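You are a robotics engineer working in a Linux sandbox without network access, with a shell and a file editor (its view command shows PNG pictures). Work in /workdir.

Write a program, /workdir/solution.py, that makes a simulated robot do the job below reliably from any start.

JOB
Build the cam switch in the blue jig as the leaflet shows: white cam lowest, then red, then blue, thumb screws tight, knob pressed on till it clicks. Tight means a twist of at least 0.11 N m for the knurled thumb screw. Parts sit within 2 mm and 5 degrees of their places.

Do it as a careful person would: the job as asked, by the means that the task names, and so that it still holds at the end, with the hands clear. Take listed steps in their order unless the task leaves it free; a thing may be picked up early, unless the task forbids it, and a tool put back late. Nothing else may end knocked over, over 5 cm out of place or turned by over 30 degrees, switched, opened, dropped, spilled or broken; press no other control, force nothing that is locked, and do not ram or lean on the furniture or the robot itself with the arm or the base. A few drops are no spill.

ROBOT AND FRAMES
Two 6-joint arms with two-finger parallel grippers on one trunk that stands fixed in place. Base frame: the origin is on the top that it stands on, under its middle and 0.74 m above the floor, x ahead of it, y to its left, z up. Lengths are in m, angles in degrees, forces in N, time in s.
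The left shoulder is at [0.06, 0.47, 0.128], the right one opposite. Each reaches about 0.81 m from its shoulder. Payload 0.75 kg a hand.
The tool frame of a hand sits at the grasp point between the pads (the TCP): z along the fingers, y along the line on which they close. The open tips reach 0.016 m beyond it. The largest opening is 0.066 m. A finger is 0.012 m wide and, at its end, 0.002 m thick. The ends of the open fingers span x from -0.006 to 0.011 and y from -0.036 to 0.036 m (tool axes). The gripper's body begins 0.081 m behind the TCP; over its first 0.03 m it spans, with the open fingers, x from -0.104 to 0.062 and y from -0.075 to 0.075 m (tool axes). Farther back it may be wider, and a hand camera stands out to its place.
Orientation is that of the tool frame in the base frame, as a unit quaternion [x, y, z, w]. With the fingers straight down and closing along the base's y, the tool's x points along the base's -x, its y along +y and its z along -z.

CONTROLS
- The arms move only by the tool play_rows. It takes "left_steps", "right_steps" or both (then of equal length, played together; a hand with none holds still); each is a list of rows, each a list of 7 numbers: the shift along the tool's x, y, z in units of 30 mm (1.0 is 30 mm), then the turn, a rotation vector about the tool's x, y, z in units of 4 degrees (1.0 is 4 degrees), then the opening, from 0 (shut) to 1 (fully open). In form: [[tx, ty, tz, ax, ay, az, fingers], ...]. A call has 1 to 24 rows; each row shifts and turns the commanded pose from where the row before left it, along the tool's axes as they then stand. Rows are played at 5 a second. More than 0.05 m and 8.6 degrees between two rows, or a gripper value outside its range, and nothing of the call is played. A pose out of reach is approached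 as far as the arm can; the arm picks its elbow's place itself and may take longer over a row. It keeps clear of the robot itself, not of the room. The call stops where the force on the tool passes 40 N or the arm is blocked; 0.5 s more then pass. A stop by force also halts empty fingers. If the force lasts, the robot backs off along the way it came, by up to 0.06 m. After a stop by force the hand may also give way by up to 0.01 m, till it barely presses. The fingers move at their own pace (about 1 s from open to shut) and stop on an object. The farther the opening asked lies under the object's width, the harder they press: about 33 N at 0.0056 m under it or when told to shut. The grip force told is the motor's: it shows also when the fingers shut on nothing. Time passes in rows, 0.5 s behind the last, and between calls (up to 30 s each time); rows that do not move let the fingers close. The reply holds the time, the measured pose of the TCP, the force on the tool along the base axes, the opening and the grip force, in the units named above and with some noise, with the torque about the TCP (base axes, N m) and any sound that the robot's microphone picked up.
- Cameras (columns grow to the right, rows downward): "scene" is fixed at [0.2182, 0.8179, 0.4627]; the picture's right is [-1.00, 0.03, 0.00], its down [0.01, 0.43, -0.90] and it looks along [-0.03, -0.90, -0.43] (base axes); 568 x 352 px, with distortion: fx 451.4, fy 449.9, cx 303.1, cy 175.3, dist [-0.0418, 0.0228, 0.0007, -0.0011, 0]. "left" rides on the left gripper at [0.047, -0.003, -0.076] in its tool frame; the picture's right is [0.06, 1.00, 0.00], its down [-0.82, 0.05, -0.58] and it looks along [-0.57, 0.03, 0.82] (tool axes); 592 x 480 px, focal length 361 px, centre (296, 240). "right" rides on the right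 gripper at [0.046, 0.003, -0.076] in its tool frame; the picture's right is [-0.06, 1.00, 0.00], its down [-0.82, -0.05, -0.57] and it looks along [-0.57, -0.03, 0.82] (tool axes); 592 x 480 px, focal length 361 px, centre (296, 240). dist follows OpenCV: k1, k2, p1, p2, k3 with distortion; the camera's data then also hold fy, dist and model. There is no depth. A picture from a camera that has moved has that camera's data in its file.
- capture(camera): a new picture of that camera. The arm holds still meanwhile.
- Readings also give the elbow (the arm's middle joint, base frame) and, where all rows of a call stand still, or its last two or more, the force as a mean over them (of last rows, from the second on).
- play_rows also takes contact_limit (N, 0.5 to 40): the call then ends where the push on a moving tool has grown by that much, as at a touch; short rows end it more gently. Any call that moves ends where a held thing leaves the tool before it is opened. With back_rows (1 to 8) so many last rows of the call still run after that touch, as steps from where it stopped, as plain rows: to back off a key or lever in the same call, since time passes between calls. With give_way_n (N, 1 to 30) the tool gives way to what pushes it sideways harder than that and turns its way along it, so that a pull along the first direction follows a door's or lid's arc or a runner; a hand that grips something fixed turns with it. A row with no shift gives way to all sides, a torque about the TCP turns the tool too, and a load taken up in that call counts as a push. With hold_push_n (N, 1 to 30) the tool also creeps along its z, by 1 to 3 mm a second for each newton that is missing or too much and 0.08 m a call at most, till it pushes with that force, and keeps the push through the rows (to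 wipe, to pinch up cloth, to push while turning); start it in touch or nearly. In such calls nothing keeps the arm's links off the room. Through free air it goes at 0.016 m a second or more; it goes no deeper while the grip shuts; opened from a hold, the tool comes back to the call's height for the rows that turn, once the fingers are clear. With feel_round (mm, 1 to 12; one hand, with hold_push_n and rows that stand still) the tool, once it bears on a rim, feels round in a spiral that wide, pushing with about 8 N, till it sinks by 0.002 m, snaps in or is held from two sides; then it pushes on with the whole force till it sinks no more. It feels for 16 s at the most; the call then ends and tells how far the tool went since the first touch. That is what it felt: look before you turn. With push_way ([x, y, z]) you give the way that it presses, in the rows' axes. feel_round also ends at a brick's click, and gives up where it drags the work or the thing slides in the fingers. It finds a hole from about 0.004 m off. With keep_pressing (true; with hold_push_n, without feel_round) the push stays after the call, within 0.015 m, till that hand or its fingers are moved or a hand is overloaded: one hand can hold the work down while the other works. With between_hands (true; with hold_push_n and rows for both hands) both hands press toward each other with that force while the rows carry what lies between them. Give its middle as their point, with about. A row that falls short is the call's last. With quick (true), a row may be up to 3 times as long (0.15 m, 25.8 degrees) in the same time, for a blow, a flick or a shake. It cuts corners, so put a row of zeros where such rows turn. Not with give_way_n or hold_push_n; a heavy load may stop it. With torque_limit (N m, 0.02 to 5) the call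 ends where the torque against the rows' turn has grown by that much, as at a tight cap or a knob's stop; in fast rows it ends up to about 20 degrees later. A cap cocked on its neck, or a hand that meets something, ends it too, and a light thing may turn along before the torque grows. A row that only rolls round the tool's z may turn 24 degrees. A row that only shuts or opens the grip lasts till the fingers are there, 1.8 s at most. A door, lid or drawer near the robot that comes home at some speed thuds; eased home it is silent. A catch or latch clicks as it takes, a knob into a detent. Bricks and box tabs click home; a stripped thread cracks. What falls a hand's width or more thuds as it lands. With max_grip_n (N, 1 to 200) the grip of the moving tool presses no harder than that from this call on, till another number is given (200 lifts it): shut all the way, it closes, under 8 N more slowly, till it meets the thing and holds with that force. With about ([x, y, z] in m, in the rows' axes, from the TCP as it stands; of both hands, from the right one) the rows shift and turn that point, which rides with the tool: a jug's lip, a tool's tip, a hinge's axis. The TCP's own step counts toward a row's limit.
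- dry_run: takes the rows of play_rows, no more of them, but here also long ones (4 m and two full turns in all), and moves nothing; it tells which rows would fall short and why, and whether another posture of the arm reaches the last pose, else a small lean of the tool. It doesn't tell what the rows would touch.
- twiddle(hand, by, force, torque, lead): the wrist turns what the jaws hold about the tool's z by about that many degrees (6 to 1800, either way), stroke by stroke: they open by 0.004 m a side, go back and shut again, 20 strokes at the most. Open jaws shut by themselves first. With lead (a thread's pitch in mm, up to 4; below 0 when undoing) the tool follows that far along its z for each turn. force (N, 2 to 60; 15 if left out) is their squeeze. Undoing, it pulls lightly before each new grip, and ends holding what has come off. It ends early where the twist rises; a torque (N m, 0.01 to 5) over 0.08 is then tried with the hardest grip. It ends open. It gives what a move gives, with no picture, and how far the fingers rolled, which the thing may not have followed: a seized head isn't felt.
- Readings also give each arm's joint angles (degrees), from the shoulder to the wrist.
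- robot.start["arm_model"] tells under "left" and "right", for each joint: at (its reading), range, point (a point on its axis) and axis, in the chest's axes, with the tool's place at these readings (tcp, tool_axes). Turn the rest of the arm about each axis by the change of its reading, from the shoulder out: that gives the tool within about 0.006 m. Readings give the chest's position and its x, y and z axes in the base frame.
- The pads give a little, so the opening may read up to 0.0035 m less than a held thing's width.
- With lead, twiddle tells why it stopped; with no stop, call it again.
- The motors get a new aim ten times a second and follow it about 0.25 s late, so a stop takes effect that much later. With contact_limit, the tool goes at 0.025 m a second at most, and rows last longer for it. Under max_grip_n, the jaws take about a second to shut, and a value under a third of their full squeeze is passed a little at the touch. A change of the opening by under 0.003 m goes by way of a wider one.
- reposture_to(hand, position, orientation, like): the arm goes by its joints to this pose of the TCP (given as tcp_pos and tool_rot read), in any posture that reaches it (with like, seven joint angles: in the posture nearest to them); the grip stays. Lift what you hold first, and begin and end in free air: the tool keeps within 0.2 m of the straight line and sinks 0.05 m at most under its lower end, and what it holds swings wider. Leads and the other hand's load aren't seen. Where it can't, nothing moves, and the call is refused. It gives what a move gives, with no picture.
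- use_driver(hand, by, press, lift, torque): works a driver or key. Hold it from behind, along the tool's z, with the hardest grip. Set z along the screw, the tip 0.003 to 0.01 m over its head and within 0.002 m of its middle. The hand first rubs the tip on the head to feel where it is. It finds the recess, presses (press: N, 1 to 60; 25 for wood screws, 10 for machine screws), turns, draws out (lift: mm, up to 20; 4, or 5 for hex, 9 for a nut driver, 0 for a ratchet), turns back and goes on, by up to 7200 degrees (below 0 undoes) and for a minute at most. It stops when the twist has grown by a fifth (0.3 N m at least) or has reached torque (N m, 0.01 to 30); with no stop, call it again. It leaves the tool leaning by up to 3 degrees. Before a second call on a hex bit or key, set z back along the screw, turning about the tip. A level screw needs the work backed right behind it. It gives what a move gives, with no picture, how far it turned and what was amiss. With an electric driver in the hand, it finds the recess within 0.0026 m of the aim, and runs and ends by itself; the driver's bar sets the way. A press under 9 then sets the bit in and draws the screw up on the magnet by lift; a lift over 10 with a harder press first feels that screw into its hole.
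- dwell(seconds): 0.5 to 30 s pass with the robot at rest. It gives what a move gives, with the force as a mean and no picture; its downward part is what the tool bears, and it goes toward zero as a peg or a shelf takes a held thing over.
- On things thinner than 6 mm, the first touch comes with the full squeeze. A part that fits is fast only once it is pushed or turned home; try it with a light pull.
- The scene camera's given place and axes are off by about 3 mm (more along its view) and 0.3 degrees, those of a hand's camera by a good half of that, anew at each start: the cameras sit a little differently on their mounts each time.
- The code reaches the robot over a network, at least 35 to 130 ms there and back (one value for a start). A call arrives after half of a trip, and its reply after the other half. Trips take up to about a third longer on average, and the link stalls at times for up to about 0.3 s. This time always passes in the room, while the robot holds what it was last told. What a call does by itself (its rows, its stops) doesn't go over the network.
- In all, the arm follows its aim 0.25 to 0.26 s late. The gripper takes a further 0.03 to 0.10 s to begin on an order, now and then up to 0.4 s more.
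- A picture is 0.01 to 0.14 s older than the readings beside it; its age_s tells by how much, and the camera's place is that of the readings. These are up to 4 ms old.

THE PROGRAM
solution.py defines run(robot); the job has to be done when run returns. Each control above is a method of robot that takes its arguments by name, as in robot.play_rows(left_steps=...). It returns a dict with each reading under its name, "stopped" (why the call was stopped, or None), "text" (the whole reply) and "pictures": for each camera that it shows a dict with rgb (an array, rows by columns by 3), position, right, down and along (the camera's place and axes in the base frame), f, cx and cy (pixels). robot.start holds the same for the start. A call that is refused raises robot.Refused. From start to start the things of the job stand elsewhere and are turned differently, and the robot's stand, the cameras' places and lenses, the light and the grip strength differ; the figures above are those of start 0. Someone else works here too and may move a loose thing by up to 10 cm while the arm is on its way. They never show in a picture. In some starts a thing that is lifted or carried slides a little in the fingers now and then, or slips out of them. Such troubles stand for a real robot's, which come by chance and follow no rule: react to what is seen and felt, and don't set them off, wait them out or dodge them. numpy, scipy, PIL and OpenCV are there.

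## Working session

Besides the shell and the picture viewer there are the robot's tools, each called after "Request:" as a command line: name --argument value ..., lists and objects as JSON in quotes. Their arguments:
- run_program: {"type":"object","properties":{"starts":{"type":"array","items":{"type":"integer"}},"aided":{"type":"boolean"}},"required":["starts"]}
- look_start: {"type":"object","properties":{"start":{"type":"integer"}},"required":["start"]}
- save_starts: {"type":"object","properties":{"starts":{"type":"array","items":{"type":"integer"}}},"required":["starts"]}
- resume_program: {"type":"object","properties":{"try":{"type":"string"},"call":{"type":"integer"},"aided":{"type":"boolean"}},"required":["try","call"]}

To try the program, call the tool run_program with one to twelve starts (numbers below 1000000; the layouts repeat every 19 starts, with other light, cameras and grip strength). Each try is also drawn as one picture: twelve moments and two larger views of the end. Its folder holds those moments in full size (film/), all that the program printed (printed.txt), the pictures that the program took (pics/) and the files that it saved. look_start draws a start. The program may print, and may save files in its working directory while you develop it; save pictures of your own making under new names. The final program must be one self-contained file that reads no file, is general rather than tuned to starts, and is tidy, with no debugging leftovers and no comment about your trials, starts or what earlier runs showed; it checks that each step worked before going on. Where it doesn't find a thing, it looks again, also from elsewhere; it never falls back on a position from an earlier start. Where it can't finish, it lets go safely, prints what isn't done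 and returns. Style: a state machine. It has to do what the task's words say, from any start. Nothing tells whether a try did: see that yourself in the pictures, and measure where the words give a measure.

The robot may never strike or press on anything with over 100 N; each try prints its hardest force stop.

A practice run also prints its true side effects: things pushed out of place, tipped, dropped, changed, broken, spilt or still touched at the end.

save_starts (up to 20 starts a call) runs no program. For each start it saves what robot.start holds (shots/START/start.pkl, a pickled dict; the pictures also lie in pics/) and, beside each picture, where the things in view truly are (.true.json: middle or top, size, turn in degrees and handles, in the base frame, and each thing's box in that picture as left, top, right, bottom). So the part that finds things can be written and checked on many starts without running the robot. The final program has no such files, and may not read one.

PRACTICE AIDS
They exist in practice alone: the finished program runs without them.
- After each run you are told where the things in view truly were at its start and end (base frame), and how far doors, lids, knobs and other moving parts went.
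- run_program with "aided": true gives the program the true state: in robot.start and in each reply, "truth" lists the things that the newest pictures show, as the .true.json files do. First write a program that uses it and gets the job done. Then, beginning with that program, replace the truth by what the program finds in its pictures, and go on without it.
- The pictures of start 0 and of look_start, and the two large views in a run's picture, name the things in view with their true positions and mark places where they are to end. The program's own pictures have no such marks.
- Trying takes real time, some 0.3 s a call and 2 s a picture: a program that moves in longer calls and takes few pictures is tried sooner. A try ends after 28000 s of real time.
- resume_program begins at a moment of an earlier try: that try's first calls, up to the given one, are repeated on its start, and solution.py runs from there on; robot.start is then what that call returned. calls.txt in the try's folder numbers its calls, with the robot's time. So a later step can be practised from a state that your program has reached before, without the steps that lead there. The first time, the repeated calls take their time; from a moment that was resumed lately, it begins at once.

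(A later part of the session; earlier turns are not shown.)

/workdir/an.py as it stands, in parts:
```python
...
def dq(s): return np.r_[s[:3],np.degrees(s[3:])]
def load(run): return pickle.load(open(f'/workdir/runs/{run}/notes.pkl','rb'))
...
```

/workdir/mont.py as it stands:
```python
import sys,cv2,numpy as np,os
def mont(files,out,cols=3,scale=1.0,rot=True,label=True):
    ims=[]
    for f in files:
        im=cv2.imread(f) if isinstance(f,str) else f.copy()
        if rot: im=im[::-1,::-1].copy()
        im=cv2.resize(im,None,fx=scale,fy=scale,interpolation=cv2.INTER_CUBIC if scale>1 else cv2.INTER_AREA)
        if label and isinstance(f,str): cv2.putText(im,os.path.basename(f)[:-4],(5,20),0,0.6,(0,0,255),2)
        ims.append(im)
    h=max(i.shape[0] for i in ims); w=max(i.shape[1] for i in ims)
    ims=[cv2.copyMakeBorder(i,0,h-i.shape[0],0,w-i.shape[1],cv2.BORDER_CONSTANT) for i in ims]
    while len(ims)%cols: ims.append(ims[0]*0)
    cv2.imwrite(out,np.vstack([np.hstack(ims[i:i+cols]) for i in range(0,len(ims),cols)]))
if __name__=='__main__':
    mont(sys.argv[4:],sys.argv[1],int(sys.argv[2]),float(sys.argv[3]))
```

```bash
cd /workdir && cat src/geom.py src/kin.py src/model.py src/parts.py
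```

```text
import math
from collections import namedtuple
from functools import lru_cache
from itertools import chain, product

import cv2
import numpy as np
from scipy.spatial.transform import Rotation

# ---------------------------------------------------------------- poses (mm, 4 x 4)


def pose(position=(0, 0, 0), rotation=None):
    matrix = np.eye(4)
    matrix[:3, 3] = position
    if rotation is not None:
        matrix[:3, :3] = rotation
    return matrix


def rotation_of(vector):
    x, y, z = map(float, vector)
    angle = math.sqrt(x * x + y * y + z * z) + 1e-30
    cross = np.array([[0, -z, y], [z, 0, -x], [-y, x, 0]]) / angle
    return np.eye(3) + math.sin(angle) * cross + (1 - math.cos(angle)) * cross @ cross


def vector_of(rotation):
    return Rotation.from_matrix(rotation).as_rotvec()


def upright(position, yaw=0.0):
    return pose(position, rotation_of((0, 0, yaw)))


def inverse(matrix):
    back = matrix[:3, :3].T
    return pose(-back @ matrix[:3, 3], back)


def carry(matrix, points):
    return np.asarray(points, float) @ matrix[:3, :3].T + matrix[:3, 3]


def nudged(matrix, step):
    """The pose shifted and turned along its own axes."""
    return matrix @ pose(step[:3], rotation_of(step[3:]))


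def gap(start, end):
    """The shift and turn from one pose to another, along the first one's axes."""
    between = inverse(start) @ end
    return np.r_[between[:3, 3], vector_of(between[:3, :3])]


def yaw_of(matrix):
    return np.arctan2(matrix[1, 0], matrix[0, 0])


def levelled(matrix, height=0.0):
    return upright((matrix[0, 3], matrix[1, 3], height), yaw_of(matrix))


def wrap(angle, period=2 * np.pi):
    return (angle + period / 2) % period - period / 2


def unit(vectors):
    return vectors / np.maximum(np.linalg.norm(vectors, axis=-1, keepdims=True), 1e-12)


# ---------------------------------------------------------------- shapes


def box(half_x, half_y, cut=0.0):
    """A rectangle's outline; its corners may be cut, each by its own length."""
    corners = []
    for k, (sx, sy) in enumerate(((1, 1), (-1, 1), (-1, -1), (1, -1))):
        length = np.broadcast_to(cut, 4)[k]
        ends = [(sx * half_x, sy * (half_y - length)), (sx * (half_x - length), sy * half_y)]
        corners += ends[::sx * sy] if length else ends[:1]
    return np.array(corners, float)


def oval(a, b=None, turn=0.0):
    angles = np.arange(24) * np.pi / 12
    points = np.c_[a * np.cos(angles), (b or a) * np.sin(angles)]
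    return points @ rotation_of((0, 0, np.radians(turn)))[:2, :2].T


class Block:
    """An outline swept through levels of (height, inset): a solid, a hole or, with one level, a mark."""

    def __init__(self, outline, levels, at=(0, 0), hole=False, faint=(), core=None):
        along = unit(np.roll(outline, -1, 0) - outline)
        inward = np.c_[-along[:, 1], along[:, 0]]
        before = np.roll(inward, 1, 0)
        mitre = (inward + before) / (1 + (inward * before).sum(1))[:, None]
        self.rings = np.array([np.c_[outline + at + inset * mitre, np.full(len(outline), z)] for z, inset in levels])
        self.hole, self.faint, self.round = hole, faint, len(outline) >= 24
        rise = self.rings[1:] - self.rings[:-1]
        self.normals = unit(np.cross(np.c_[along, np.zeros(len(along))], rise))
        self.core = core

    def edges(self):
        """Rows of start, end, the two faces' normals, and whether it shows only as an outline."""
        up = np.tile([0.0, 0.0, 1.0], (self.rings.shape[1], 1))
        walls = list(-self.normals if self.hole else self.normals)
        faces = [up] + walls + [up] if self.hole or not walls else [-up] + walls + [up]
        rows = []
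        for k, ring in enumerate(self.rings):
            if k not in self.faint:
                rows.append(np.c_[ring, np.roll(ring, -1, 0), faces[k], faces[k + 1], np.zeros(len(ring))])
        for k, wall in enumerate(walls):
            if self.rings[k + 1, 0, 2] - self.rings[k, 0, 2] > 2.5 and not (self.hole and self.round):
                rows.append(np.c_[self.rings[k], self.rings[k + 1], wall, np.roll(wall, 1, 0),
                                  np.full(len(wall), self.round)])
        return np.vstack(rows) if rows else np.zeros((0, 13))

    def volumes(self):
        """Convex pieces, each as the planes that bound it."""
        if self.core is not None:
            return self.core.volumes()

        def piece(first, last):
            normals = self.normals[first:last].reshape(-1, 3)
            offsets = (normals * self.rings[first:last].reshape(-1, 3)).sum(1)
            caps = [[0, 0, -1, -self.rings[first, 0, 2]], [0, 0, 1, self.rings[last, 0, 2]]]
            return np.vstack([np.c_[normals, offsets], caps])

        count = len(self.normals)
        return [piece(k, k + 1) for k in range(count)] if self.hole else [piece(0, count)][:count]


def passage(planes, origins, rays, margin):
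    """Where along each ray a convex piece begins and ends."""
    slope = planes[:, :3] @ rays.T + 1e-11
    cut = (planes[:, 3:] + margin - planes[:, :3] @ origins.T) / slope
    return np.where(slope < 0, cut, 0.0).max(0), np.where(slope > 0, cut, 1.0).min(0)


class Shape:
    """A part's blocks, with points along its edges."""

    def __init__(self, blocks, spacing=1.5):
        self.solids = [v for b in blocks if not b.hole for v in b.volumes()]
        self.holes = [v for b in blocks if b.hole for v in b.volumes()]
        corners = np.vstack([b.rings.reshape(-1, 3) for b in blocks])
        self.low, self.high = corners.min(0), corners.max(0)
        self.bounds = np.c_[np.vstack([np.eye(3), -np.eye(3)]), np.r_[self.high, -self.low]]
        edges = np.vstack([b.edges() for b in blocks])
        lengths = np.linalg.norm(edges[:, 3:6] - edges[:, :3], axis=1)
        counts = np.maximum(1, np.round(lengths / spacing)).astype(int)
        share = np.concatenate([(np.arange(n) + 0.5) / n for n in counts])[:, None]
        rows = np.repeat(edges, counts, 0)
        self.points = rows[:, :3] * (1 - share) + rows[:, 3:6] * share
        self.tangents = unit(rows[:, 3:6] - rows[:, :3])
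        self.weights = np.repeat(np.minimum(1, lengths / counts / spacing), counts)
        self.faces = rows[:, 6:12].reshape(-1, 2, 3)
        self.limb = rows[:, 12] > 0

    def hides(self, points, eye):
        """Which points it hides from the eye (both in its own frame)."""
        hidden = np.zeros(len(points), bool)
        begin, end = passage(self.bounds, points, eye - points, 0.0)
        near = np.flatnonzero(begin < end)
        if not len(near):
            return hidden
        origins, rays = points[near], eye - points[near]
        voids = [passage(planes, origins, rays, 0.08) for planes in self.holes]
        for planes in self.solids:
            begin, end = passage(planes, origins, rays, -0.04)
            for _ in range(3):
                for first, last in voids:
                    begin = np.where((first <= begin) & (last > begin), last, begin)
            hidden[near[begin < end]] = True
        return hidden

    def facing(self, eye):
        """The numbers of the edge points that show toward the eye."""
        cosines = np.einsum('nkj,nj->nk', self.faces, unit(eye - self.points))
        front = np.flatnonzero(np.where(self.limb, cosines.prod(1) < 0, cosines.max(1) > 0.03))
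        return front[~self.hides(self.points[front], eye)]

# ---------------------------------------------------------------- arm geometry

UPPER_ARM, UPPER_ARM_BEND, FOREARM, HAND = 305.85, np.arctan2(59.55, 300), 300.0, 199.8
JOINT_LOW = np.radians([-172, -100, 14, -172, 8, -172])
JOINT_HIGH = np.radians([172, 68, 175, 172, 123, 172])
X, Y, Z = np.eye(3)


def hanging(position, heading):
    """The tool with its fingers down and its camera looking toward the heading."""
    return pose(position, rotation_of(Z * heading) @ np.diag([-1.0, 1.0, -1.0]))


def links(shoulder, joints):
    """The tool's pose, and each joint's point and axis."""
    waist = rotation_of(Z * joints[0])
    elbow = shoulder + waist @ rotation_of(Y * (joints[1] + UPPER_ARM_BEND)) @ Z * UPPER_ARM
    forearm = waist @ rotation_of(Y * (joints[1] + joints[2]))
    wrist = elbow + forearm @ Z * FOREARM
    rolled = forearm @ rotation_of(Z * joints[3])
    tool = rolled @ rotation_of(Y * joints[4]) @ rotation_of(Z * joints[5])
    points = np.array([shoulder, shoulder, elbow, wrist, wrist, wrist])
    axes = np.array([Z, waist @ Y, waist @ Y, forearm @ Z, rolled @ Y, tool @ Z])
    return pose(wrist + tool @ Z * HAND, tool), points, axes


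def joints_for(shoulder, tool):
    """The joint angles that give this pose with the elbow up, or None beyond the arm's length."""
    wrist = tool[:3, 3] - tool[:3, 2] * HAND - shoulder
    cosine = (wrist @ wrist - UPPER_ARM ** 2 - FOREARM ** 2) / (2 * UPPER_ARM * FOREARM)
    if abs(cosine) > 1:
        return None
    bend = np.arccos(cosine)
    waist = np.arctan2(wrist[1], wrist[0])
    lean = np.arctan2(np.hypot(*wrist[:2]), wrist[2]) - np.arctan2(FOREARM * np.sin(bend), UPPER_ARM + FOREARM * cosine)
    rest = (rotation_of(Z * waist) @ rotation_of(Y * (lean + bend))).T @ tool[:3, :3]
    return np.array([waist, lean - UPPER_ARM_BEND, bend + UPPER_ARM_BEND, np.arctan2(rest[1, 2], rest[0, 2]),
                     np.arccos(np.clip(rest[2, 2], -1, 1)), np.arctan2(rest[2, 1], -rest[2, 0])])


class ArmModel:
    """Where a tool truly is for its joint readings: joint offsets, sag and a shift of the shoulder."""
    SPREAD = np.r_[np.radians([1, 0.6, 0.6, 2.2, 1.5, 2.5, 0.3, 0.5, 0.3, 0.6]), 2, 2, 2]

    def __init__(self, side):
        self.shoulder = np.array([60.0, 470.0 * side, 128.0])
        self.errors = np.zeros(13)

    def moments(self, joints):
        """How hard gravity turns each joint, on a scale of about one."""
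        tool, points, axes = links(self.shoulder, joints)
        turning = (np.cross(points[3] + 100 * tool[:3, 2] - points, -Z) * axes).sum(1)
        return turning[1:5] / (300, 300, 100, 100)

    def bend(self, moments):
        return self.errors[:6] + np.r_[0, self.errors[6:10] * moments, 0]

    def links(self, joints, moments=None):
        moments = self.moments(joints) if moments is None else moments
        return links(self.shoulder + self.errors[10:], joints + self.bend(moments))

    def tool(self, joints):
        return self.links(joints)[0]

    def joints(self, tool):
        """The readings at which the tool truly has this pose, or None out of reach."""
        joints = bent = joints_for(self.shoulder + self.errors[10:], tool)
        if bent is None:
            return None
        for _ in range(3):
            joints = bent - self.bend(self.moments(joints))
        return joints if np.all((joints > JOINT_LOW) & (joints < JOINT_HIGH)) else None


class Calibration:
    """Fits both arms' errors so that what they saw lies flat on the table and the jig stays in one place."""
    PLAY = np.radians([0.05, 0.05, 0.05, 0.2, 0.15, 0.2])
    SLACK = np.diag([0.2, 0.2, 0.3, 0.002, 0.002, 0.002]) ** 2

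    def __init__(self, models):
        self.models, self.sightings, self.jig = models, [], None

    def learn(self, view, fit, is_jig=False):
        seen, moments = view.mount @ fit.place, view.model.moments(view.joints)
        self.sightings.append((view.model, view.joints, moments, seen, 4 * np.linalg.inv(fit.information), is_jig))
        if is_jig and self.jig is None:
            self.jig = levelled(view.camera() @ fit.place)

    def solve(self, rounds=2):
        for _ in range(rounds):
            normal = np.diag(np.r_[np.tile(1 / ArmModel.SPREAD ** 2, 2), 1e-6, 1e-6, 1e-2])
            pull = -normal @ np.r_[self.models[0].errors, self.models[1].errors, 0, 0, 0]
            for model, joints, moments, seen, covariance, is_jig in self.sightings:
                tool, points, axes = model.links(joints, moments)
                found = tool @ seen
                rest = self.jig if is_jig else levelled(found)
                back = rest[:3, :3].T
                twists = np.vstack([back @ np.cross(axes, found[:3, 3] - points).T, back @ axes.T])
                jacobian, first = np.zeros((6, 29)), 13 * self.models.index(model)
                jacobian[:, first:first + 13] = np.c_[twists, twists[:, 1:5] * moments, np.vstack([back, 0 * back])]
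                jacobian[:, 26:] = -np.eye(6)[:, [0, 1, 5]]
                rows = slice(0, 6) if is_jig else slice(2, 5)
                noise = covariance + twists * self.PLAY ** 2 @ twists.T + self.SLACK
                miss, jacobian, weight = gap(rest, found)[rows], jacobian[rows], np.linalg.inv(noise[rows, rows])
                weight /= np.sqrt(1 + miss @ weight @ miss / 9)
                normal += jacobian.T @ weight @ jacobian
                pull -= jacobian.T @ weight @ miss
            step = np.linalg.solve(normal, pull)
            for k, model in enumerate(self.models):
                model.errors += step[13 * k:13 * k + 13]
            if self.jig is not None:
                self.jig = nudged(self.jig, [step[26], step[27], 0, 0, 0, step[28]])

# ---------------------------------------------------------------- the parts (mm; z from the underside)

SIDES = (1, -1)
CORNERS = [(a, b) for a in SIDES for b in SIDES]


def slab(top, bottom=0.0):
    """A square layer of the switch with its two screw holes."""
    body = Block(box(29, 29, 3.1), [(bottom, 0.6), (bottom + 0.6, 0), (top - 0.5, 0), (top, 0.5)], faint=(0,))
    return [body] + [Block(oval(3.15), [(bottom, 0), (top - 1, 0), (top, -1)], (21 * s, 21 * s), hole=True, faint=(0,))
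                     for s in SIDES]


def pins(top):
    return [Block(oval(3.75), [(top, 0), (top + 2.9, 0), (top + 5, 1.55)], (21 * s, -21 * s)) for s in SIDES]


def well(radius, top):
    return [Block(oval(radius), [(3, 0), (top - 0.6, 0), (top, -0.6)], hole=True),
            Block(oval(7.85), [(0, 0), (3, 0)], hole=True, faint=(0,))]


def tang(top):
    return Block(box(6, 3.5), [(top - 10.2, 0), (top - 2, 0), (top, 1.2)])


def mark(outline, height, at=(0, 0)):
    return Block(outline, [(height, 0)], at)


def cam(turn):
    return [Block(oval(12.1, 9.9, turn), [(0, 0), (14, 0)]), tang(25)]


def star_outline():
    angles = np.arange(16) * np.pi / 8
    return np.c_[np.cos(angles), np.sin(angles)] * np.tile([13.75, 11.25], 8)[:, None]


SHAPES = {name: Shape(blocks) for name, blocks in {
    'jig': [Block(box(64.1, 42.05, 5), [(0, 0.6), (0.6, 0), (16, 0)], faint=(0,)),
            Block(box(50, 39, 6), [(16, 0), (22, 0)]),
            Block(box(40.45, 29.45, (0, 0, 9.3, 0)), [(16, 0), (20.5, 0), (22, -1.5)], hole=True)]
    + [Block(oval(4.4), [(16, 0), (17.5, 0)], (57.1 * a, 30.1 * b)) for a, b in CORNERS]
    + [mark(oval(2.05), 22, (45.7 * a, 18.1 * b)) for a, b in CORNERS],
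    'foot': [Block(box(40, 29, (1.5, 1.5, 9.1, 1.5)), [(0, 1), (1.2, 0), (6.7, 0)], faint=(0,)),
             Block(box(29, 29, 3.1), [(6.7, 0), (17.5, 0), (18, 0.5)]), mark(oval(10.1), 18), tang(28.3)]
    + slab(18, 6.7)[1:] + pins(18) + [mark(oval(2.75), 8, (34.6 * s, 0)) for s in SIDES],
    'deck': slab(18) + pins(18) + well(12.95, 18)
    + [Block(box(5.3, 12.3), [(3.2, 0), (17.2, 0), (18, -0.8)], (21 * s, 0), hole=True) for s in SIDES],
    'housing': slab(14) + pins(14) + well(15, 14) + [mark(box(0.65, 11), 14, (17.7 * s, 0)) for s in SIDES],
    'plate': slab(9) + [Block(oval(7.5), [(0, 0), (9, 0)], hole=True)]
    + [Block(oval(2.6), [(9, 0), (12.3, 0), (13.8, 1.3)], (14 * s, 0)) for s in SIDES],
    'bridge': [Block(box(5.05, 12.05), [(0, 0), (12, 0)])]
    + [mark(box(3.7, 11.6), 12.6)] + [mark(oval(2), 13.6, (0, 8.15 * s)) for s in SIDES],
    'white cam': cam(0),
    'red cam': cam(60),
    'blue cam': cam(120),
    'star wheel': [Block(star_outline(), [(0, 0), (10.1, 0)], core=Block(oval(11.25), [(0, 0), (10.1, 0)])),
                   Block(oval(6.95), [(10.1, 0), (28.4, 0), (29.2, 0.8)]), tang(39.2)],
    'dial ring': [Block(oval(20.5), [(0, 0.6), (0.6, 0), (8.8, 0)], faint=(0,)),
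                  Block(oval(7.7), [(0, 0), (8.8, 0)], hole=True)]
    + [mark(box(2.7, 0.6), 8.8, (16.25 * s, 0)) for s in SIDES]
    + [mark(oval(radius), 8.8, (0, 16 * s)) for s in SIDES for radius in (1.8, 2.7)],
    'knob': [Block(oval(12.4), [(0, 0), (11, 0)]), Block(box(6.2, 20, 3.6), [(11.8, 0), (26.2, 0), (27, 0.8)]),
             mark(box(1, 18.6), 27)],
    'holder': [Block(box(40.2, 31, 3), [(0, 0), (2, 0)], faint=(0,)), Block(box(40.1, 17.9, 4), [(2, 0), (45, 0)])]
    + [mark(oval(3.5), 45, (24 * s, 0)) for s in SIDES] + [mark(oval(3.75), 2.5, (0, 24.5 * s)) for s in SIDES],
    'screw': [Block(oval(2.3), [(0, 0), (86, 0)]), Block(oval(7.6), [(86, 0), (101.8, 0)])],
    'screw head': [Block(oval(7.5), [(86.4, 0), (101.6, 0)])],
}.items()}


class Fingers:
    """The outline of both fingers in the tool's frame, as the hand's camera sees it."""
    OUTLINE = np.array([(-22.9, 5.85, -42.1), (-1.74, 0, 16.4), (7.97, 0.55, 17.9), (13.54, 15.1, -11.8)])

    def __init__(self, opening):
        self.lines = np.array([(self.OUTLINE + (0, opening / 2, 0)) * (1, s, 1) for s in SIDES])
        pieces = [(a, b, int(np.linalg.norm(b - a))) for line in self.lines for a, b in zip(line, line[1:])]
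        self.points = np.vstack([np.linspace(a, b, 2 * n + 1)[1::2] for a, b, n in pieces])
        self.tangents = np.vstack([np.tile(unit(b - a), (n, 1)) for a, b, n in pieces])
        self.weights = np.ones(len(self.points))

    def facing(self, eye):
        return np.arange(len(self.points))

    def mask(self, picture, place):
        """Marks the pixels that the fingers cover."""
        covered = np.zeros(picture.free.shape, np.uint8)
        for (root, heel, tip, back), side in zip(self.lines, SIDES):
            root, knee = root + (root - heel) * 0.15, back + (back - tip) * 0.68
            corners = [root, heel, tip, knee, knee + (0, 90 * side, 0), root + (0, 130 * side, 0)]
            cv2.fillPoly(covered, [np.round(picture.project(carry(place, corners))).astype(np.int32)], 1)
        picture.free = cv2.dilate(covered, np.ones((7, 7), np.uint8)) == 0
```

```bash
cd /workdir && cat src/track.py src/devtools.py build.py sk.py st.py
```

```text
# ---------------------------------------------------------------- pictures

MARGIN = 80


class Picture:
    """One camera picture; poses given to it are in the camera's frame."""

    def __init__(self, data):
        self.rgb = np.ascontiguousarray(data['rgb'][..., :3])
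        self.tone = cv2.GaussianBlur(self.rgb.astype(np.float32), (0, 0), 0.5)
        self.focal = float(data['f'])
        self.centre = np.array([data['cx'], data['cy']], float) - 0.5
        self.size = np.array(self.rgb.shape[1::-1])
        axes = np.array([data['right'], data['down'], data['along']], float).T
        self.told = pose(1000 * np.array(data['position'], float), Rotation.from_matrix(axes).as_matrix())
        self.free = np.ones(self.rgb.shape[:2], bool)

    def project(self, points):
        return self.centre + self.focal * points[..., :2] / np.maximum(points[..., 2:], 1.0)

    def rays(self, pixels):
        flat = (np.asarray(pixels, float) - self.centre) / self.focal
        return np.concatenate([flat, np.ones(flat.shape[:-1] + (1,))], -1)

    def shows(self, pixels, border=3):
        inside = ((pixels >= border) & (pixels < self.size - border - 1)).all(-1)
        index = np.clip(np.round(pixels), 0, self.size - 1).astype(int)
        return inside & self.free[index[..., 1], index[..., 0]]

    def sample(self, image, pixels):
        grid = np.ascontiguousarray(pixels.reshape(len(pixels), -1, 2), np.float32)
        values = cv2.remap(image, grid, None, cv2.INTER_LINEAR, borderMode=cv2.BORDER_REPLICATE)
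        return values.reshape(pixels.shape[:-1] + image.shape[2:])

    def crossings(self, pixels, normals, reach):
        """Offsets and strengths of the changes of colour along each normal."""
        steps = np.arange(-reach - 1.5, reach + 1.6, 0.5)
        sideways = normals[:, ::-1] * (-1, 1)
        grid = (pixels[:, None, None] + steps[:, None, None] * normals[:, None, None]
                + np.array([-1.2, 0, 1.2])[:, None] * sideways[:, None, None])
        profile = self.sample(self.tone, grid).mean(2)
        slope = np.sqrt(((profile[:, 3:] - profile[:, :-3]) ** 2).mean(2)) / 1.5
        left, middle, right = slope[:, :-2], slope[:, 1:-1], slope[:, 2:]
        gain = 8 / np.sqrt(profile[:, 2:-3].mean(2) + 8)
        peak = (middle >= left) & (middle > right) & (middle * gain > 1.5)
        offsets = steps[1:-4] + 0.75 + 0.25 * (left - right) / np.minimum(left - 2 * middle + right, -1e-6) * peak
        strengths = np.where(peak, middle * gain, 0.0)
        best = np.argsort(-strengths, 1)[:, :4]
        return np.take_along_axis(offsets, best, 1), np.take_along_axis(strengths, best, 1)


def visible_edges(picture, members, place, blockers=()):
    """Points, tangents and weights of the edges in view of a group of (shape, pose in the group)."""
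    found = []
    placed = [(shape, place @ own) for shape, own in members]
    for (shape, own), (_, seen) in zip(members, placed):
        index = shape.facing(inverse(seen)[:3, 3])
        points = carry(seen, shape.points[index])
        keep = picture.shows(picture.project(points)) & (points[:, 2] > 10)
        index, points = index[keep], points[keep]
        for other, there in placed + list(blockers):
            if there is not seen and len(index):
                back = inverse(there)
                keep = ~other.hides(carry(back, points), back[:3, 3])
                index, points = index[keep], points[keep]
        found.append(np.c_[carry(own, shape.points[index]), shape.tangents[index] @ own[:3, :3].T,
                           shape.weights[index]])
    found = np.vstack(found)
    return found[:, :3], found[:, 3:6], found[:, 6]


def edge_normals(picture, place, points, tangents):
    pixels = picture.project(carry(place, points))
    along = picture.project(carry(place, points + 0.1 * tangents)) - pixels
    return pixels, unit(along)[:, ::-1] * (-1, 1)


def edge_jacobian(picture, place, points, normals):
    """How far each edge point moves along its normal for a nudge of the pose."""
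    seen = carry(place, points)
    depth = seen[:, 2:]
    pull = np.c_[normals, -(normals * seen[:, :2]).sum(1, keepdims=True) / depth] * picture.focal / depth
    pull = pull @ place[:3, :3]
    return np.c_[pull, np.cross(points, pull)]


class Fit:
    """A pose found in a picture, how sure it is, and the share of the expected edges that were there."""

    def __init__(self, place, information, score, count):
        self.place, self.information, self.score, self.count = place, information, score, count


def fit_edges(picture, members, guess, spread, blockers=(), reaches=(8, 4, 2), start=None):
    """Moves a guessed pose till the group's edges lie on the picture's; spread is how far it may be off."""
    prior = np.diag(1 / np.square(spread)) if np.ndim(spread) == 1 else spread
    place, information, score = guess if start is None else start, prior, 0.0
    for stage, reach in enumerate(reaches):
        if stage in (0, len(reaches) - 1):
            points, tangents, weights = visible_edges(picture, members, place, blockers)
        if len(points) < 8:
            return Fit(place, prior, 0.0, 0)
        pixels, normals = edge_normals(picture, place, points, tangents)
        offsets, strengths = picture.crossings(pixels, normals, reach)
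        clear = strengths / (strengths + 6)
        for width in np.geomspace(reach / 1.5, max(0.5, reach / 4), 5):
            moved = ((picture.project(carry(place, points)) - pixels) * normals).sum(1)
            misses = offsets - moved[:, None]
            liking = clear * np.exp(-0.5 * (misses / width) ** 2)
            total = liking.sum(1)
            miss = (liking * misses).sum(1) / (total + 1e-9)
            trust = weights * total / (total + 0.15) / max(1.0, width) ** 2
            jacobian = edge_jacobian(picture, place, points, normals)
            information = jacobian.T @ (jacobian * trust[:, None]) + prior
            place = nudged(place, np.linalg.solve(information, jacobian.T @ (trust * miss) - prior @ gap(guess, place)))
        hit = (np.minimum(1, strengths / 5) * np.exp(-0.5 * (misses / 0.8) ** 2)).max(1)
        score = float(hit @ weights / weights.sum())
    return Fit(place, information, score, float(weights.sum()))


def best_of(fits):
    return max(fits, key=lambda fit: fit.score)


def polished(picture, members, guess, spread, fit, blockers=()):
    """Tries to better a fit from poses tipped a little each way."""
    for _ in range(3):
        better = best_of(fit_edges(picture, members, guess, spread, blockers, (8, 4, 2), nudged(fit.place, [0, 0, 0, a, b, 0]))
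                         for a, b in ((0, 0), (0.06, 0), (-0.06, 0), (0, 0.06), (0, -0.06)))
        if better.score < fit.score + 0.01:
            break
        fit = better
    return fit


def slopes_of(picture):
    """For eight directions, how sharply the colour changes along it, near each pixel."""
    if not hasattr(picture, 'slopes'):
        dx = cv2.Sobel(picture.tone, cv2.CV_32F, 1, 0, scale=1 / 8)
        dy = cv2.Sobel(picture.tone, cv2.CV_32F, 0, 1, scale=1 / 8)
        xx, xy, yy = (dx * dx).mean(2), (dx * dy).mean(2), (dy * dy).mean(2)
        size, direction = np.sqrt(xx + yy), 0.5 * np.arctan2(2 * xy, xx - yy)
        size = np.clip((size * 8 / np.sqrt(picture.tone.mean(2) + 8) - 1) / 5, 0, 1) * picture.free
        picture.sharp = size
        layers = [np.square(np.square(np.square(np.cos(direction - k * np.pi / 8)))) * size for k in range(8)]
        layers = [cv2.GaussianBlur(cv2.dilate(layer.astype(np.float32), np.ones((3, 3))), (0, 0), 0.8) for layer in layers]
        picture.slopes = np.pad(layers, ((0, 0), (MARGIN, MARGIN), (MARGIN, MARGIN)))
    return picture.slopes


def slide(picture, members, place, radius, blockers=()):
    """The best shift of a group's edges across the picture: its score and the pose turned about the camera."""
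    points, tangents, weights = visible_edges(picture, members, place, blockers)
    if len(points) < 8:
        return 0.0, place
    some = slice(None, None, max(1, len(points) // 150))
    pixels, normals = edge_normals(picture, place, points[some], tangents[some])
    bins = np.round(np.arctan2(normals[:, 1], normals[:, 0]) * 8 / np.pi).astype(int) % 8
    slopes, radius = slopes_of(picture), min(radius, MARGIN)
    votes = np.zeros((2 * radius + 1, 2 * radius + 1), np.float32)
    for (u, v), k, weight in zip(np.round(pixels).astype(int) + MARGIN - radius, bins, weights[some]):
        votes += weight * slopes[k, v:v + 2 * radius + 1, u:u + 2 * radius + 1]
    shift = np.array(np.unravel_index(votes.argmax(), votes.shape))[::-1] - radius
    before, after = unit(picture.rays([pixels.mean(0), pixels.mean(0) + shift]))
    return votes.max() / weights[some].sum(), pose(rotation=rotation_of(np.cross(before, after))) @ place

import pickle, time, traceback, sys
NOTES=[]; VIEWS=[]; STATE=['',0]; CALLS=[]; SAVED=None
def note(*a): NOTES.append((STATE[0],STATE[1],len(CALLS),*a))
def note_view(arm,view):
    view.number=len(CALLS); note('view',arm.hand,view.joints,view.mount,arm.opening(),arm.model.errors.copy(),view.focal)
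def note_fit(view,what,members,fit,blockers,extra):
    nm={id(s):n for n,s in SHAPES.items()}
    note('fit',what,view.number,[(nm.get(id(s)),p) for s,p in members],fit.place,fit.score,fit.count,[(nm.get(id(s)),p) for s,p in blockers],extra)
def note_state(b,state):
    STATE[:]=state.__name__,len(b.bench.built); note('state',b.link.reading['time'],time.process_time())
    if state.__name__ in ('choose','give_up','finish'):
        note('map',b.bench.jig,[(t.name,t.pose,dict(t.votes)) for t in b.bench.things],list(b.bench.built),[(a.model.errors.copy(),a.lags.copy(),a.mount) for a in b.arms],b.bench.ground.depth.astype(np.float16) if not b.bench.built else None)
    if state.__name__=='choose' and not b.attempts:
        ms=[a.model for a in b.arms]; g=b.bench.ground
        note('saved',dict(sight=[(ms.index(s[0]),*s[1:]) for s in b.bench.calibration.sightings],jig=b.bench.jig,things=[(t.name,t.pose,dict(t.votes)) for t in b.bench.things],built=list(b.bench.built),
            arms=[(a.model.errors.copy(),a.lags.copy(),a.mount,a.aim,a.sure_of_aim,a.grip) for a in b.arms],ground=(np.packbits(g.green),np.packbits(g.covered))))
def restore(robot,S):
    Arm.measure_mount=lambda s,p:None; pics=robot.start.get('pictures') or {}
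    if pics: robot.start['pictures']={h:list(pics.values())[0] for h in ('left','right')}
    b=Builder(robot); B=b.bench; B.calibration.jig=S['jig']; B.built=S['built']
    B.calibration.sightings=[(b.arms[s[0]].model,*s[1:]) for s in S['sight']]
    for n,p,v in S['things']: t=Thing(n,p); t.votes=v; B.things.append(t)
    for a,s in zip(b.arms,S['arms']): a.model.errors,a.lags,a.mount,a.aim,a.sure_of_aim,a.grip=s
    B.ground.green,B.ground.covered=[np.unpackbits(x).reshape(280,200)>0 for x in S['ground']]
    b.survey=b.choose; b.run()
def note_plan(b):
    p=b.plan; note('plan',p.cost,p.arm.hand,p.thing.name,p.thing.pose,p.hold.taking,p.hold.width,p.opening,p.seat,p.hold.cost)
class Recorder:
    def __init__(s,robot): s.robot=robot; s.start=robot.start; s.Refused=robot.Refused
    def __getattr__(s,name):
        def call(**k):
            CALLS.append([name,k,None]); r=getattr(s.robot,name)(**k); CALLS[-1][2]={a:b for a,b in r.items() if a not in ('pictures',) and (a!='text' or name not in ('play_rows','capture'))}; return r
        return call
_run=run
def run(robot):
    try: restore(Recorder(robot),SAVED) if SAVED else _run(Recorder(robot))
    except Exception: print(traceback.format_exc()[-350:]); note('error',traceback.format_exc())
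    pickle.dump((NOTES,CALLS),open('notes.pkl','wb')); print(STATE)
def dev_end(b):
    B=b.bench; out=[]
    for k,s in list(enumerate(STEPS))[len(B.built):]:
        B.built=[(x.name,upright(x.seat)) for x in STEPS[:k]]; c=len(CALLS); t=time.process_time()
        p=b.first_feasible(b.plans(B.named(s.name)))
        if p is None: out.append(f'{s.name}:NONE{[t_.pose[:2,3].round().tolist() for t_ in B.named(s.name)]}/{len(CALLS)-c}')
        else:
            note('feas',k,p.cost,p.arm.hand,p.thing.pose,tuple(p.hold),len(CALLS)-c,time.process_time()-t); B.things.remove(p.thing)
            if p.cost>90 or len(CALLS)-c>30: out.append(f'{s.name}{p.thing.pose[:2,3].round().tolist()}:{p.cost:.0f}/{len(CALLS)-c}')
    print(*out); B.built=[]
    return None
"""build.py final | build.py LIMIT [resume RUN STEP] [extra code...]"""
import sys,pickle,base64,zlib
P=['geom','kin','model','track','parts','find','arm','room','bench','job']
s=''.join(open(f'/workdir/src/{p}.py').read() for p in P); A=sys.argv[1:]
if A[0]=='final':
    s=''.join(l for l in s.splitlines(True) if not l.rstrip().endswith('#dev'))
else:
    s+=open('/workdir/src/devtools.py').read()+f'LIMIT={A[0]}\n'
    if A[1:2]==['resume']:
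        N,C=pickle.load(open(f'/workdir/runs/{A[2]}/notes.pkl','rb')); n=[n for n in N if n[3]=='saved' and n[1]==int(A[3])][0]
        s+=f"import base64,zlib\nSAVED=pickle.loads(zlib.decompress(base64.b64decode({base64.b64encode(zlib.compress(pickle.dumps(n[4])))!r})))\n"; print('resume at call',n[2],C[n[2]-1][0]); A=A[3:]
    s+='\n'.join(A[1:])+'\n'
open('/workdir/solution.py','w').write(s); compile(s,'solution.py','exec'); print(len(s.splitlines()),'lines')

import symtable,builtins,ast
top=symtable.symtable(s,'s','exec'); known={x.get_name() for x in top.get_symbols() if x.is_assigned() or x.is_imported() or x.is_namespace()}|set(dir(builtins))
def walk(t):
    for x in t.get_symbols():
        if x.is_referenced() and x.is_global() and x.get_name() not in known: print('UNDEFINED',x.get_name(),'in',t.get_name())
    for c in t.get_children(): walk(c)
walk(top)
T=ast.parse(s); have={n.name for n in ast.walk(T) if isinstance(n,ast.FunctionDef)}|{n.attr for n in ast.walk(T) if isinstance(n,ast.Attribute) and isinstance(n.ctx,ast.Store)}|{n.id for n in ast.walk(T) if isinstance(n,ast.Name) and isinstance(n.ctx,ast.Store)}
for n in ast.walk(T):
    if isinstance(n,ast.Attribute) and ast.unparse(n.value) in ('self','arm','self.bench','self.plan.arm','plan.arm','view') and n.attr not in have|{'arm','number'}: print('NO ATTR',ast.unparse(n))
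from an import *
for r in sorted(glob.glob(f'runs/{sys.argv[1]}_start*/notes.pkl')):
  N,C=load(r.split('/')[1])
  for k in (16,17):
    line='';last=None;hand=''
    for n in [n for n in N if n[3]=='stroke' and n[1]==k]:
        hand=[h for h in('left','right') if h+'_steps' in C[n[2]-1][1]][0]; R=C[n[2]-1][2]
        T=[t for t in R.get('truth',[]) if 'screw' in t['name'] and np.hypot(*(np.array(t['centre'][:2])-R[hand+'_tcp_pos'][:2]))<0.028]
        y=T[0]['yaw'] if T else None; d='-' if y is None or last is None else f'{(last-y+20)%360-20:.0f}'; last=y
        line+=f' {"s" if n[4]<100 else "H" if n[5]>0.15 else "t"}{n[6]:.0f}{"T" if "orque" in str(R["stopped"]) else "!" if R["stopped"] else ""}/{d}'
    if line: print(r[5:-10],k,hand,line)
"""st.py RUN: per-step summary over all starts of a run"""
from an import *
from collections import defaultdict
D=defaultdict(lambda:defaultdict(list)); odd=[]
for r in sorted(glob.glob(f'runs/{sys.argv[1]}_start*')):
    r=r[5:]
    try: N,C=load(r)
    except Exception: continue
    for n in N:
        if n[1]>=len(STEPS): continue
        nm=STEPS[n[1]].name.split()[-1]; d=D[nm]
        if n[3]=='fit':
            if n[4]=='near': d['near'].append(np.r_[100*n[8],dq(n[11])[[0,1,2,5]]])
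            if n[4]=='held' and n[0]=='grasp': d['held0'].append(np.r_[100*n[8],dq(n[11])[[0,2,4]]])
            if n[4]=='held' and n[0] in('bring','align'): d['held'].append([100*n[8],np.linalg.norm(n[11][:3])])
            if n[4]=='stack' and n[0] in('bring','align'): d['stack'].append(np.r_[100*n[8],n[9],dq(n[11])[[0,1,2]]])
            if n[4]=='placed': d['placed'].append(np.r_[100*n[8],dq(n[11])[[0,1,2,5]]])
        if n[3]=='inserted': d['ins'].append([n[4]-n[5]])
        if n[3]=='grip': d['grip'].append([n[4]])
        if n[3]=='doubt' and n[0]!='insert': odd.append(f'{r[9:]}/{n[1]}{n[0][:2]} {n[4]:.2f} {n[5]:.2f} {dq(n[6])[[0,2,4]]}')
f=lambda x:f'{x:.0f}' if abs(x)>=10 else f'{x:.1f}'
for nm,d in D.items():
    print(nm.upper(),' | '.join(f'{k}({len(v)}) '+' '.join(f'{f(a)}..{f(b)}' for a,b in zip(np.min(v,0),np.max(v,0))) for k,v in d.items()))
print('doubts',len(odd),'; '.join(odd[:int(sys.argv[2]) if len(sys.argv)>2 else 12]))
```

```bash
cd /workdir; cat an.py; sed -n 280,296p src/job.py; python sk.py 021 | cut -c1-500
```

```text
"""an.py RUN [steps a-b] [-v]: timeline.   show(): overlays"""
import pickle,sys,glob,json,os
for f_ in ('geom','kin','model','track','parts','find','arm','room','bench','job'): exec(open(f'/workdir/src/{f_}.py').read())
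s_=open('/workdir/pmodels.py').read(); exec(s_[s_.index('def loadpic'):])
from mont import mont
np.set_printoptions(linewidth=220,suppress=True,precision=1)
I=np.eye(4)
def note(*a): pass
def note_fit(*a): pass
def dq(s): return np.r_[s[:3],np.degrees(s[3:])]
def load(run): return pickle.load(open(f'/workdir/runs/{run}/notes.pkl','rb'))
def pic_file(run,N,number):
    fs=sorted((f for f in glob.glob(f'/workdir/runs/{run}/pics/*.png') if not os.path.basename(f).startswith('000')),key=lambda f:int(os.path.basename(f).split('_')[0]))
    return fs[[n[2] for n in N if n[3]=='view'].index(number)]
def view_of(run,N,number):
    e=[n for n in N if n[3]=='view' and n[2]==number][0]; hand,q,M,op,err,f=e[4:10]
    m=ArmModel(1 if hand=='left' else -1); m.errors=err; fn=pic_file(run,N,number)
    d=json.load(open(fn[:-4]+'.json')); d['rgb']=cv2.imread(fn)[...,::-1]; v=View(d,m,q,M,op); v.number=number; return v
def render(run,N,number,out=480,full=False,only=None,w=None):
    v=view_of(run,N,number); F=[n for n in N if n[3]=='fit' and n[5]==number and (only is None or n[4] in only)]; px=[]; c=np.array([296,240.]); ww=592
    for n in F:
        p,t,_=visible_edges(v,[(SHAPES[a],b) for a,b in n[6]],n[7],[(SHAPES[a],b) for a,b in n[10]]); px.append(v.project(carry(n[7],p)))
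        if n[4] in ('held','placed','screw') and len(p) and not full: c=(px[-1].min(0)+px[-1].max(0))/2; ww=w or max(220,(px[-1].max(0)-px[-1].min(0)).max()+60)
    s=-out/ww; M=np.array([[s,0,out/2-s*c[0]],[0,s,out/2-s*c[1]]])
    im=cv2.warpAffine(v.rgb[...,::-1],M,(out,out),flags=cv2.INTER_CUBIC); im=(255*(im/255.)**0.7).astype(np.uint8)
    for n,p in zip(F,px):
        col={'held':(255,0,255),'placed':(255,0,255),'stack':(0,255,255)}.get(n[4],(0,128,255))
        for q in (p*s+M[:,2])[::1 if ww<400 else 2]: cv2.circle(im,(int(q[0]*16),int(q[1]*16)),10,col,-1,cv2.LINE_AA,4)
    cv2.putText(im,f'{run[4:]} #{number} '+' '.join(f'{n[4][:5]} {n[8]:.2f}' for n in F[:3]),(4,16),0,.5,(0,0,255),1,cv2.LINE_AA)
    return im
def timeline(run,lo=0,hi=99,verbose=False):
    N,C=load(run); line=''
    for n in N:
        st,k,c,w=n[:4]; a=n[4:]
        if not lo<=k<=hi: continue
        if w=='state': print(line); line=f'[{k} {st} t{a[0]:.0f} c{c}]'
        elif w=='fit':
            if a[0] in ('held','stack','placed','screw'): line+=f' #{a[1]}{a[0]} {a[4]:.2f}/{a[5]:.0f}'+(f'{dq(a[7])}' if a[0]!='stack' or verbose else '')
        elif w=='plan': line+=f' cost {a[0]:.1f} {a[1]} {a[2]} at {a[3][:2,3].round()} tilt {np.degrees(np.arccos(-a[4][2,2])):.0f} w{a[5]} o{a[6]}'
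        elif w=='settle':
            line+=f' s{a[1]}{dq(a[2]) if verbose else round(float(np.linalg.norm(a[2][:2])),1)}' if verbose else f' s{np.linalg.norm(a[2][:2]):.1f}'+(f'@{a[3]:.0f}' if len(a)>3 and a[1]==0 else '')
        elif w=='align': line+=f' AL{dq(a[0])}'
        elif w=='sink': line+=f' sink{a[1]:.1f}>{a[2][2]:.1f}F{a[3][2]:.0f}'
        elif w=='grip': line+=f' grip {a[0]:.1f} {a[1]} {dq(a[2])}'
        elif w=='keyed': line+=f' key{np.round(np.array(a[1])*100)}'
        elif w in ('view','lag','step','map','saved'): pass
        elif w=='mount': line+=f' mount {a[1]:.2f}{dq(a[2])[:3]}'
        else: line+=f' {w} '+' '.join(f'{x:.1f}' if isinstance(x,float) else str(x) for x in a)
    print(line)
if __name__=='__main__':
    r=(sys.argv[2] if len(sys.argv)>2 else '0-99').split('-'); timeline(sys.argv[1],int(r[0]),int(r[-1]),'-v' in sys.argv)
def crop(v,members,place,out=260,w=None,text='',blockers=()):
    p,_,_=visible_edges(v,members,place,blockers); px=v.project(carry(place,p))
    c=(px.min(0)+px.max(0))/2 if len(p) else v.project(place[:3,3]); ww=w or (px.max(0)-px.min(0)).max()+50; s=-out/ww
    M=np.array([[s,0,out/2-s*c[0]],[0,s,out/2-s*c[1]]]); im=cv2.warpAffine(v.rgb[...,::-1],M,(out,out),flags=cv2.INTER_CUBIC)
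    for q in px*s+M[:,2]: cv2.circle(im,(int(q[0]*16),int(q[1]*16)),14,(255,0,255),-1,cv2.LINE_AA,4)
    cv2.putText(im,text,(3,14),0,.45,(0,0,255),1,cv2.LINE_AA); return im
def sheet(ims,cols,f='v/a.png'):
    ims=list(ims)+[0*ims[0]]*(-len(ims)%cols); cv2.imwrite(f,np.vstack([np.hstack(ims[i:i+cols]) for i in range(0,len(ims),cols)]))
                self.views.append(arm.look())
        self.bench.find_jig(self.views)
        if self.bench.jig is None:
            return self.give_up
        for view in self.views:
            self.bench.ground.add(view, view.silhouette(SHAPES['jig'], view.place(self.bench.jig), 12))
        return self.calibrate

    def calibrate(self):
        """Each hand looks at the jig from close by; then the earlier pictures are read again."""
        rough = len(self.bench.calibration.sightings)
        for arm in self.arms:
            self.park(arm)
        for arm in self.arms:
            good = 0
            for back, height, turn in ((45, 150, 0), (60, 130, 35), (60, 130, -35), (80, 180, 0), (45, 150, 70), (45, 150, -70)):
                if good < 2 and self.visit(arm, self.bench.jig[:3, 3], back, height, turn * arm.side):
021_start0 16 left  s229/- s229/- s229/- s229/- s229/- s229/- s229/- s229/- s229/- s189T/- H57/- H57/- t57/- s229/- s163!/- H56/- H57/- t10T/-
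021_start0 17 left  s257/- s258/- s257/- s257/- s258/- s257/- s256/- s60T/- H56/- H53T/- t27T/-
021_start10 16 right  s243/- s243/- s243/- s243/- s243/- s242/- s242/- s242/- s242/- s194T/- H56/- H57/- t57/- s243/- s243/- H20!/- H57/- t3T/-
021_start10 17 right  s94T/- H57/- H57/- t57/- s243/- s243/- s9T/- H57/- H57/- t57/- s6T/- H57/- H56/- t57/- s243/- s89T/- H56/- H56/- t56/- s4T/- H56/- H56/- t3T/-
021_start12 16 right  s243/- s243/- s243/- s243/- s243/- s243/- s243/- s243/- s242/- s61T/- H38T/- H57/- t18T/-
021_start14 16 left  s228/- s228/- s228/- s228/- s228/- s228/- s229/- s229/- s229/- s228/- s7T/- H57/- H57/- t57/- s11T/- H51T/- H30T/- t25T/-
021_start14 17 left  s258/- s257/- s257/- s258/- s112T/- H57/- H57/- t56/- s199T/- H57/- H57/- t57/- s6T/- H56/- H56/- t16T/-
021_start18 16 right  s257/- s257/- s257/- s257/- s257/- s257/- s257/- s258/- s235T/- H57/- H57/- t57/- s258/- s248T/- H55/- H55/- t25T/-
021_start18 17 right  s257/- s257/- s257/- s257/- s257/- s257/- s257/- s81T/- H56/- H56/- t37T/-
021_start3 16 right  s243/- s243/240 s243/239 s243/239 s243/238 s243/239 s242/239 s242/240 s242/239 s90T/87 H56/54 H57/29 t57/71 s243/13 s56T/6 H56/1 H2T/3 t2T/0
021_start3 17 right  s257/- s257/308 s257/262 s188T/179 H57/67 H57/70 t57/56 s62T/41 H56/64 H56/56 t56/56 s170T/172 H56/49 H57/56 t56/56 s8T/8 H56/56 H56/56 t47T/46
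021_start9 16 left  s243/- s243/- s243/- s243/- s243/- s243/- s243/- s243/- s243/- s243/- s132T/- H57/- H57/- t57/- s133T/- H36T/- H57/- t57/- s243/- H56/- H56/- t31T/-
021_start9 17 left  s258/- s257/- s258/- s257/- s258/- s257/- s257/- s257/- s257/- s6T/- H56/- H56/- t3T/-
```

```bash
cd /workdir && export OMP_NUM_THREADS=1 && cat > _a.py <<'E'
from an import *
for r in ['021_start3','021_start9','021_start18','021_start0','021_start14','021_start10']:
  N,C=load(r)
  for k in (16,17):
    line=''
    for n in [n for n in N if n[3]=='stroke' and n[1]==k]:
        line+=f' {"s" if n[4]<100 else "H" if n[5]>0.15 else "t"}{n[6]:.0f}{"T" if "orque" in str(C[n[2]-1][2]["stopped"]) else ""}:{100*n[9]:.0f}'
    pl=[f'{n[8]:.2f} {dq(n[11])[:3]}' for n in N if n[3]=='fit' and n[4]=='placed' and n[1]==k]
    print(r[4:],k,line,pl)
N,C=load('021_start3')
n=[n for n in N if n[3]=='stroke' and n[1]==16][-1]
for c in C[n[2]-9:n[2]]: print(c[0],{k:(v if 'steps' not in k else len(v)) for k,v in c[1].items()},c[2]['time'],c[2]['stopped'],c[2]['right_wrist_torque'],c[2]['right_gripper_force'],c[2]['right_gripper_width'])
E
python _a.py; ls runs/021_start3; cat runs/021_start3/printed.txt | tail -5
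```

```text
start3 16  s243:6 s243:10 s243:3 s243:1 s243:2 s243:7 s242:1 s242:6 s242:7 s90T:-8 H56:13 H57:13 t57:5 s243:2 s56T:-6 H56:20 H2T:-8 t2T:-10 ['0.64 [-0.5 -0.4 -0.3]']
start3 17  s257:8 s257:2 s257:4 s188T:-1 H57:5 H57:5 t57:3 s62T:-8 H56:6 H56:10 t56:8 s170T:-5 H56:10 H57:9 t56:10 s8T:-4 H56:13 H56:14 t47T:-4 ['0.78 [-0.7 -0.5 -1.3]']
start9 16  s243:0 s243:4 s243:4 s243:0 s243:8 s243:4 s243:2 s243:5 s243:3 s243:0 s132T:0 H57:2 H57:0 t57:1 s133T:7 H36T:-2 H57:0 t57:6 s243:2 H56:4 H56:18 t31T:-7 ['0.73 [-0.5 -0.6 -0.6]']
start9 17  s258:2 s257:-3 s258:-1 s257:3 s258:2 s257:5 s257:3 s257:11 s257:7 s6T:-2 H56:11 H56:20 t3T:-15 ['0.82 [ 0.1 -0.7 -1.2]']
start18 16  s257:3 s257:4 s257:2 s257:2 s257:5 s257:6 s257:4 s258:-1 s235T:-4 H57:4 H57:10 t57:10 s258:-6 s248T:-3 H55:23 H55:25 t25T:0 ['0.66 [-0.6 -0.8 -1.3]']
start18 17  s257:1 s257:6 s257:5 s257:2 s257:4 s257:5 s257:6 s81T:-10 H56:12 H56:14 t37T:-6 ['0.73 [-0.2 -0.4 -1. ]']
start0 16  s229:4 s229:-2 s229:4 s229:2 s229:-1 s229:-1 s229:3 s229:4 s229:-2 s189T:-8 H57:11 H57:7 t57:-16 s229:11 s163:-2 H56:9 H57:9 t10T:-8 ['0.76 [-0.3 -0.1  1.3]']
start0 17  s257:3 s258:8 s257:3 s257:-2 s258:3 s257:15 s256:17 s60T:4 H56:10 H53T:-12 t27T:-7 ['0.74 [-0.1 -0.7 -0.8]']
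start14 16  s228:3 s228:6 s228:-2 s228:3 s228:2 s228:3 s229:0 s229:1 s229:4 s228:11 s7T:-6 H57:8 H57:8 t57:11 s11T:13 H51T:-4 H30T:-8 t25T:-5 ['0.76 [-0.1 -0.2  1.7]']
start14 17  s258:2 s257:3 s257:-2 s258:-2 s112T:-9 H57:7 H57:9 t56:11 s199T:-6 H57:5 H57:10 t57:8 s6T:-9 H56:15 H56:20 t16T:-5 ['0.84 [ 0.1 -0.8 -0.7]']
start10 16  s243:5 s243:5 s243:3 s243:4 s243:3 s242:0 s242:5 s242:2 s242:4 s194T:-5 H56:13 H57:12 t57:2 s243:9 s243:-4 H20:-1 H57:6 t3T:-17 ['0.72 [-0.5 -0.7  1.4]']
start10 17  s94T:0 H57:5 H57:2 t57:3 s243:-1 s243:4 s9T:0 H57:7 H57:3 t57:1 s6T:1 H57:10 H56:14 t57:4 s243:5 s89T:-7 H56:8 H56:13 t56:16 s4T:-9 H56:13 H56:20 t3T:-8 ['0.81 [-0.1 -0.7 -0.5]']
play_rows {'right_steps': 1} 1381.8 None [-0.01, -0.15, -0.04] 0.0 0.0204
play_rows {'right_steps': 1, 'max_grip_n': 200} 1383.1 None [0.28, 0.01, 0.14] 30.2 0.0145
play_rows {'right_steps': 15, 'torque_limit': 0.18} 1384.5 stopped in row 3 (right hand): the torque grew by the amount asked; the commanded pose is now the measured one [0.32, -0.16, -0.08] 30.1 0.0146
play_rows {'right_steps': 1} 1386.1 None [0.31, -0.11, 0.01] 0.1 0.0206
reposture_to {'hand': 'right', 'position': [0.211, -0.0037, 0.1308], 'orientation': [-0.52, 0.854, 0.003, 0.002]} 1387.2 None [0.19, -0.06, 0.0] 0.1 0.0206
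play_rows {'right_steps': 1} 1388.3 None [-0.15, 0.14, -0.03] 0.0 0.0206
play_rows {'right_steps': 4} 1390.1 None [-0.13, 0.16, -0.05] 0.2 0.0206
play_rows {'right_steps': 1, 'max_grip_n': 200} 1391.3 None [-0.28, 0.23, 0.03] 29.7 0.0142
play_rows {'right_steps': 23, 'torque_limit': 0.12} 1392.8 stopped in row 3 (right hand): the torque grew by the amount asked; the commanded pose is now the measured one [0.32, -0.14, -0.1] 30.0 0.0148
calls.txt
film
film.png
notes.pkl
pics
printed.txt
solution.py
['finish', 20]
```

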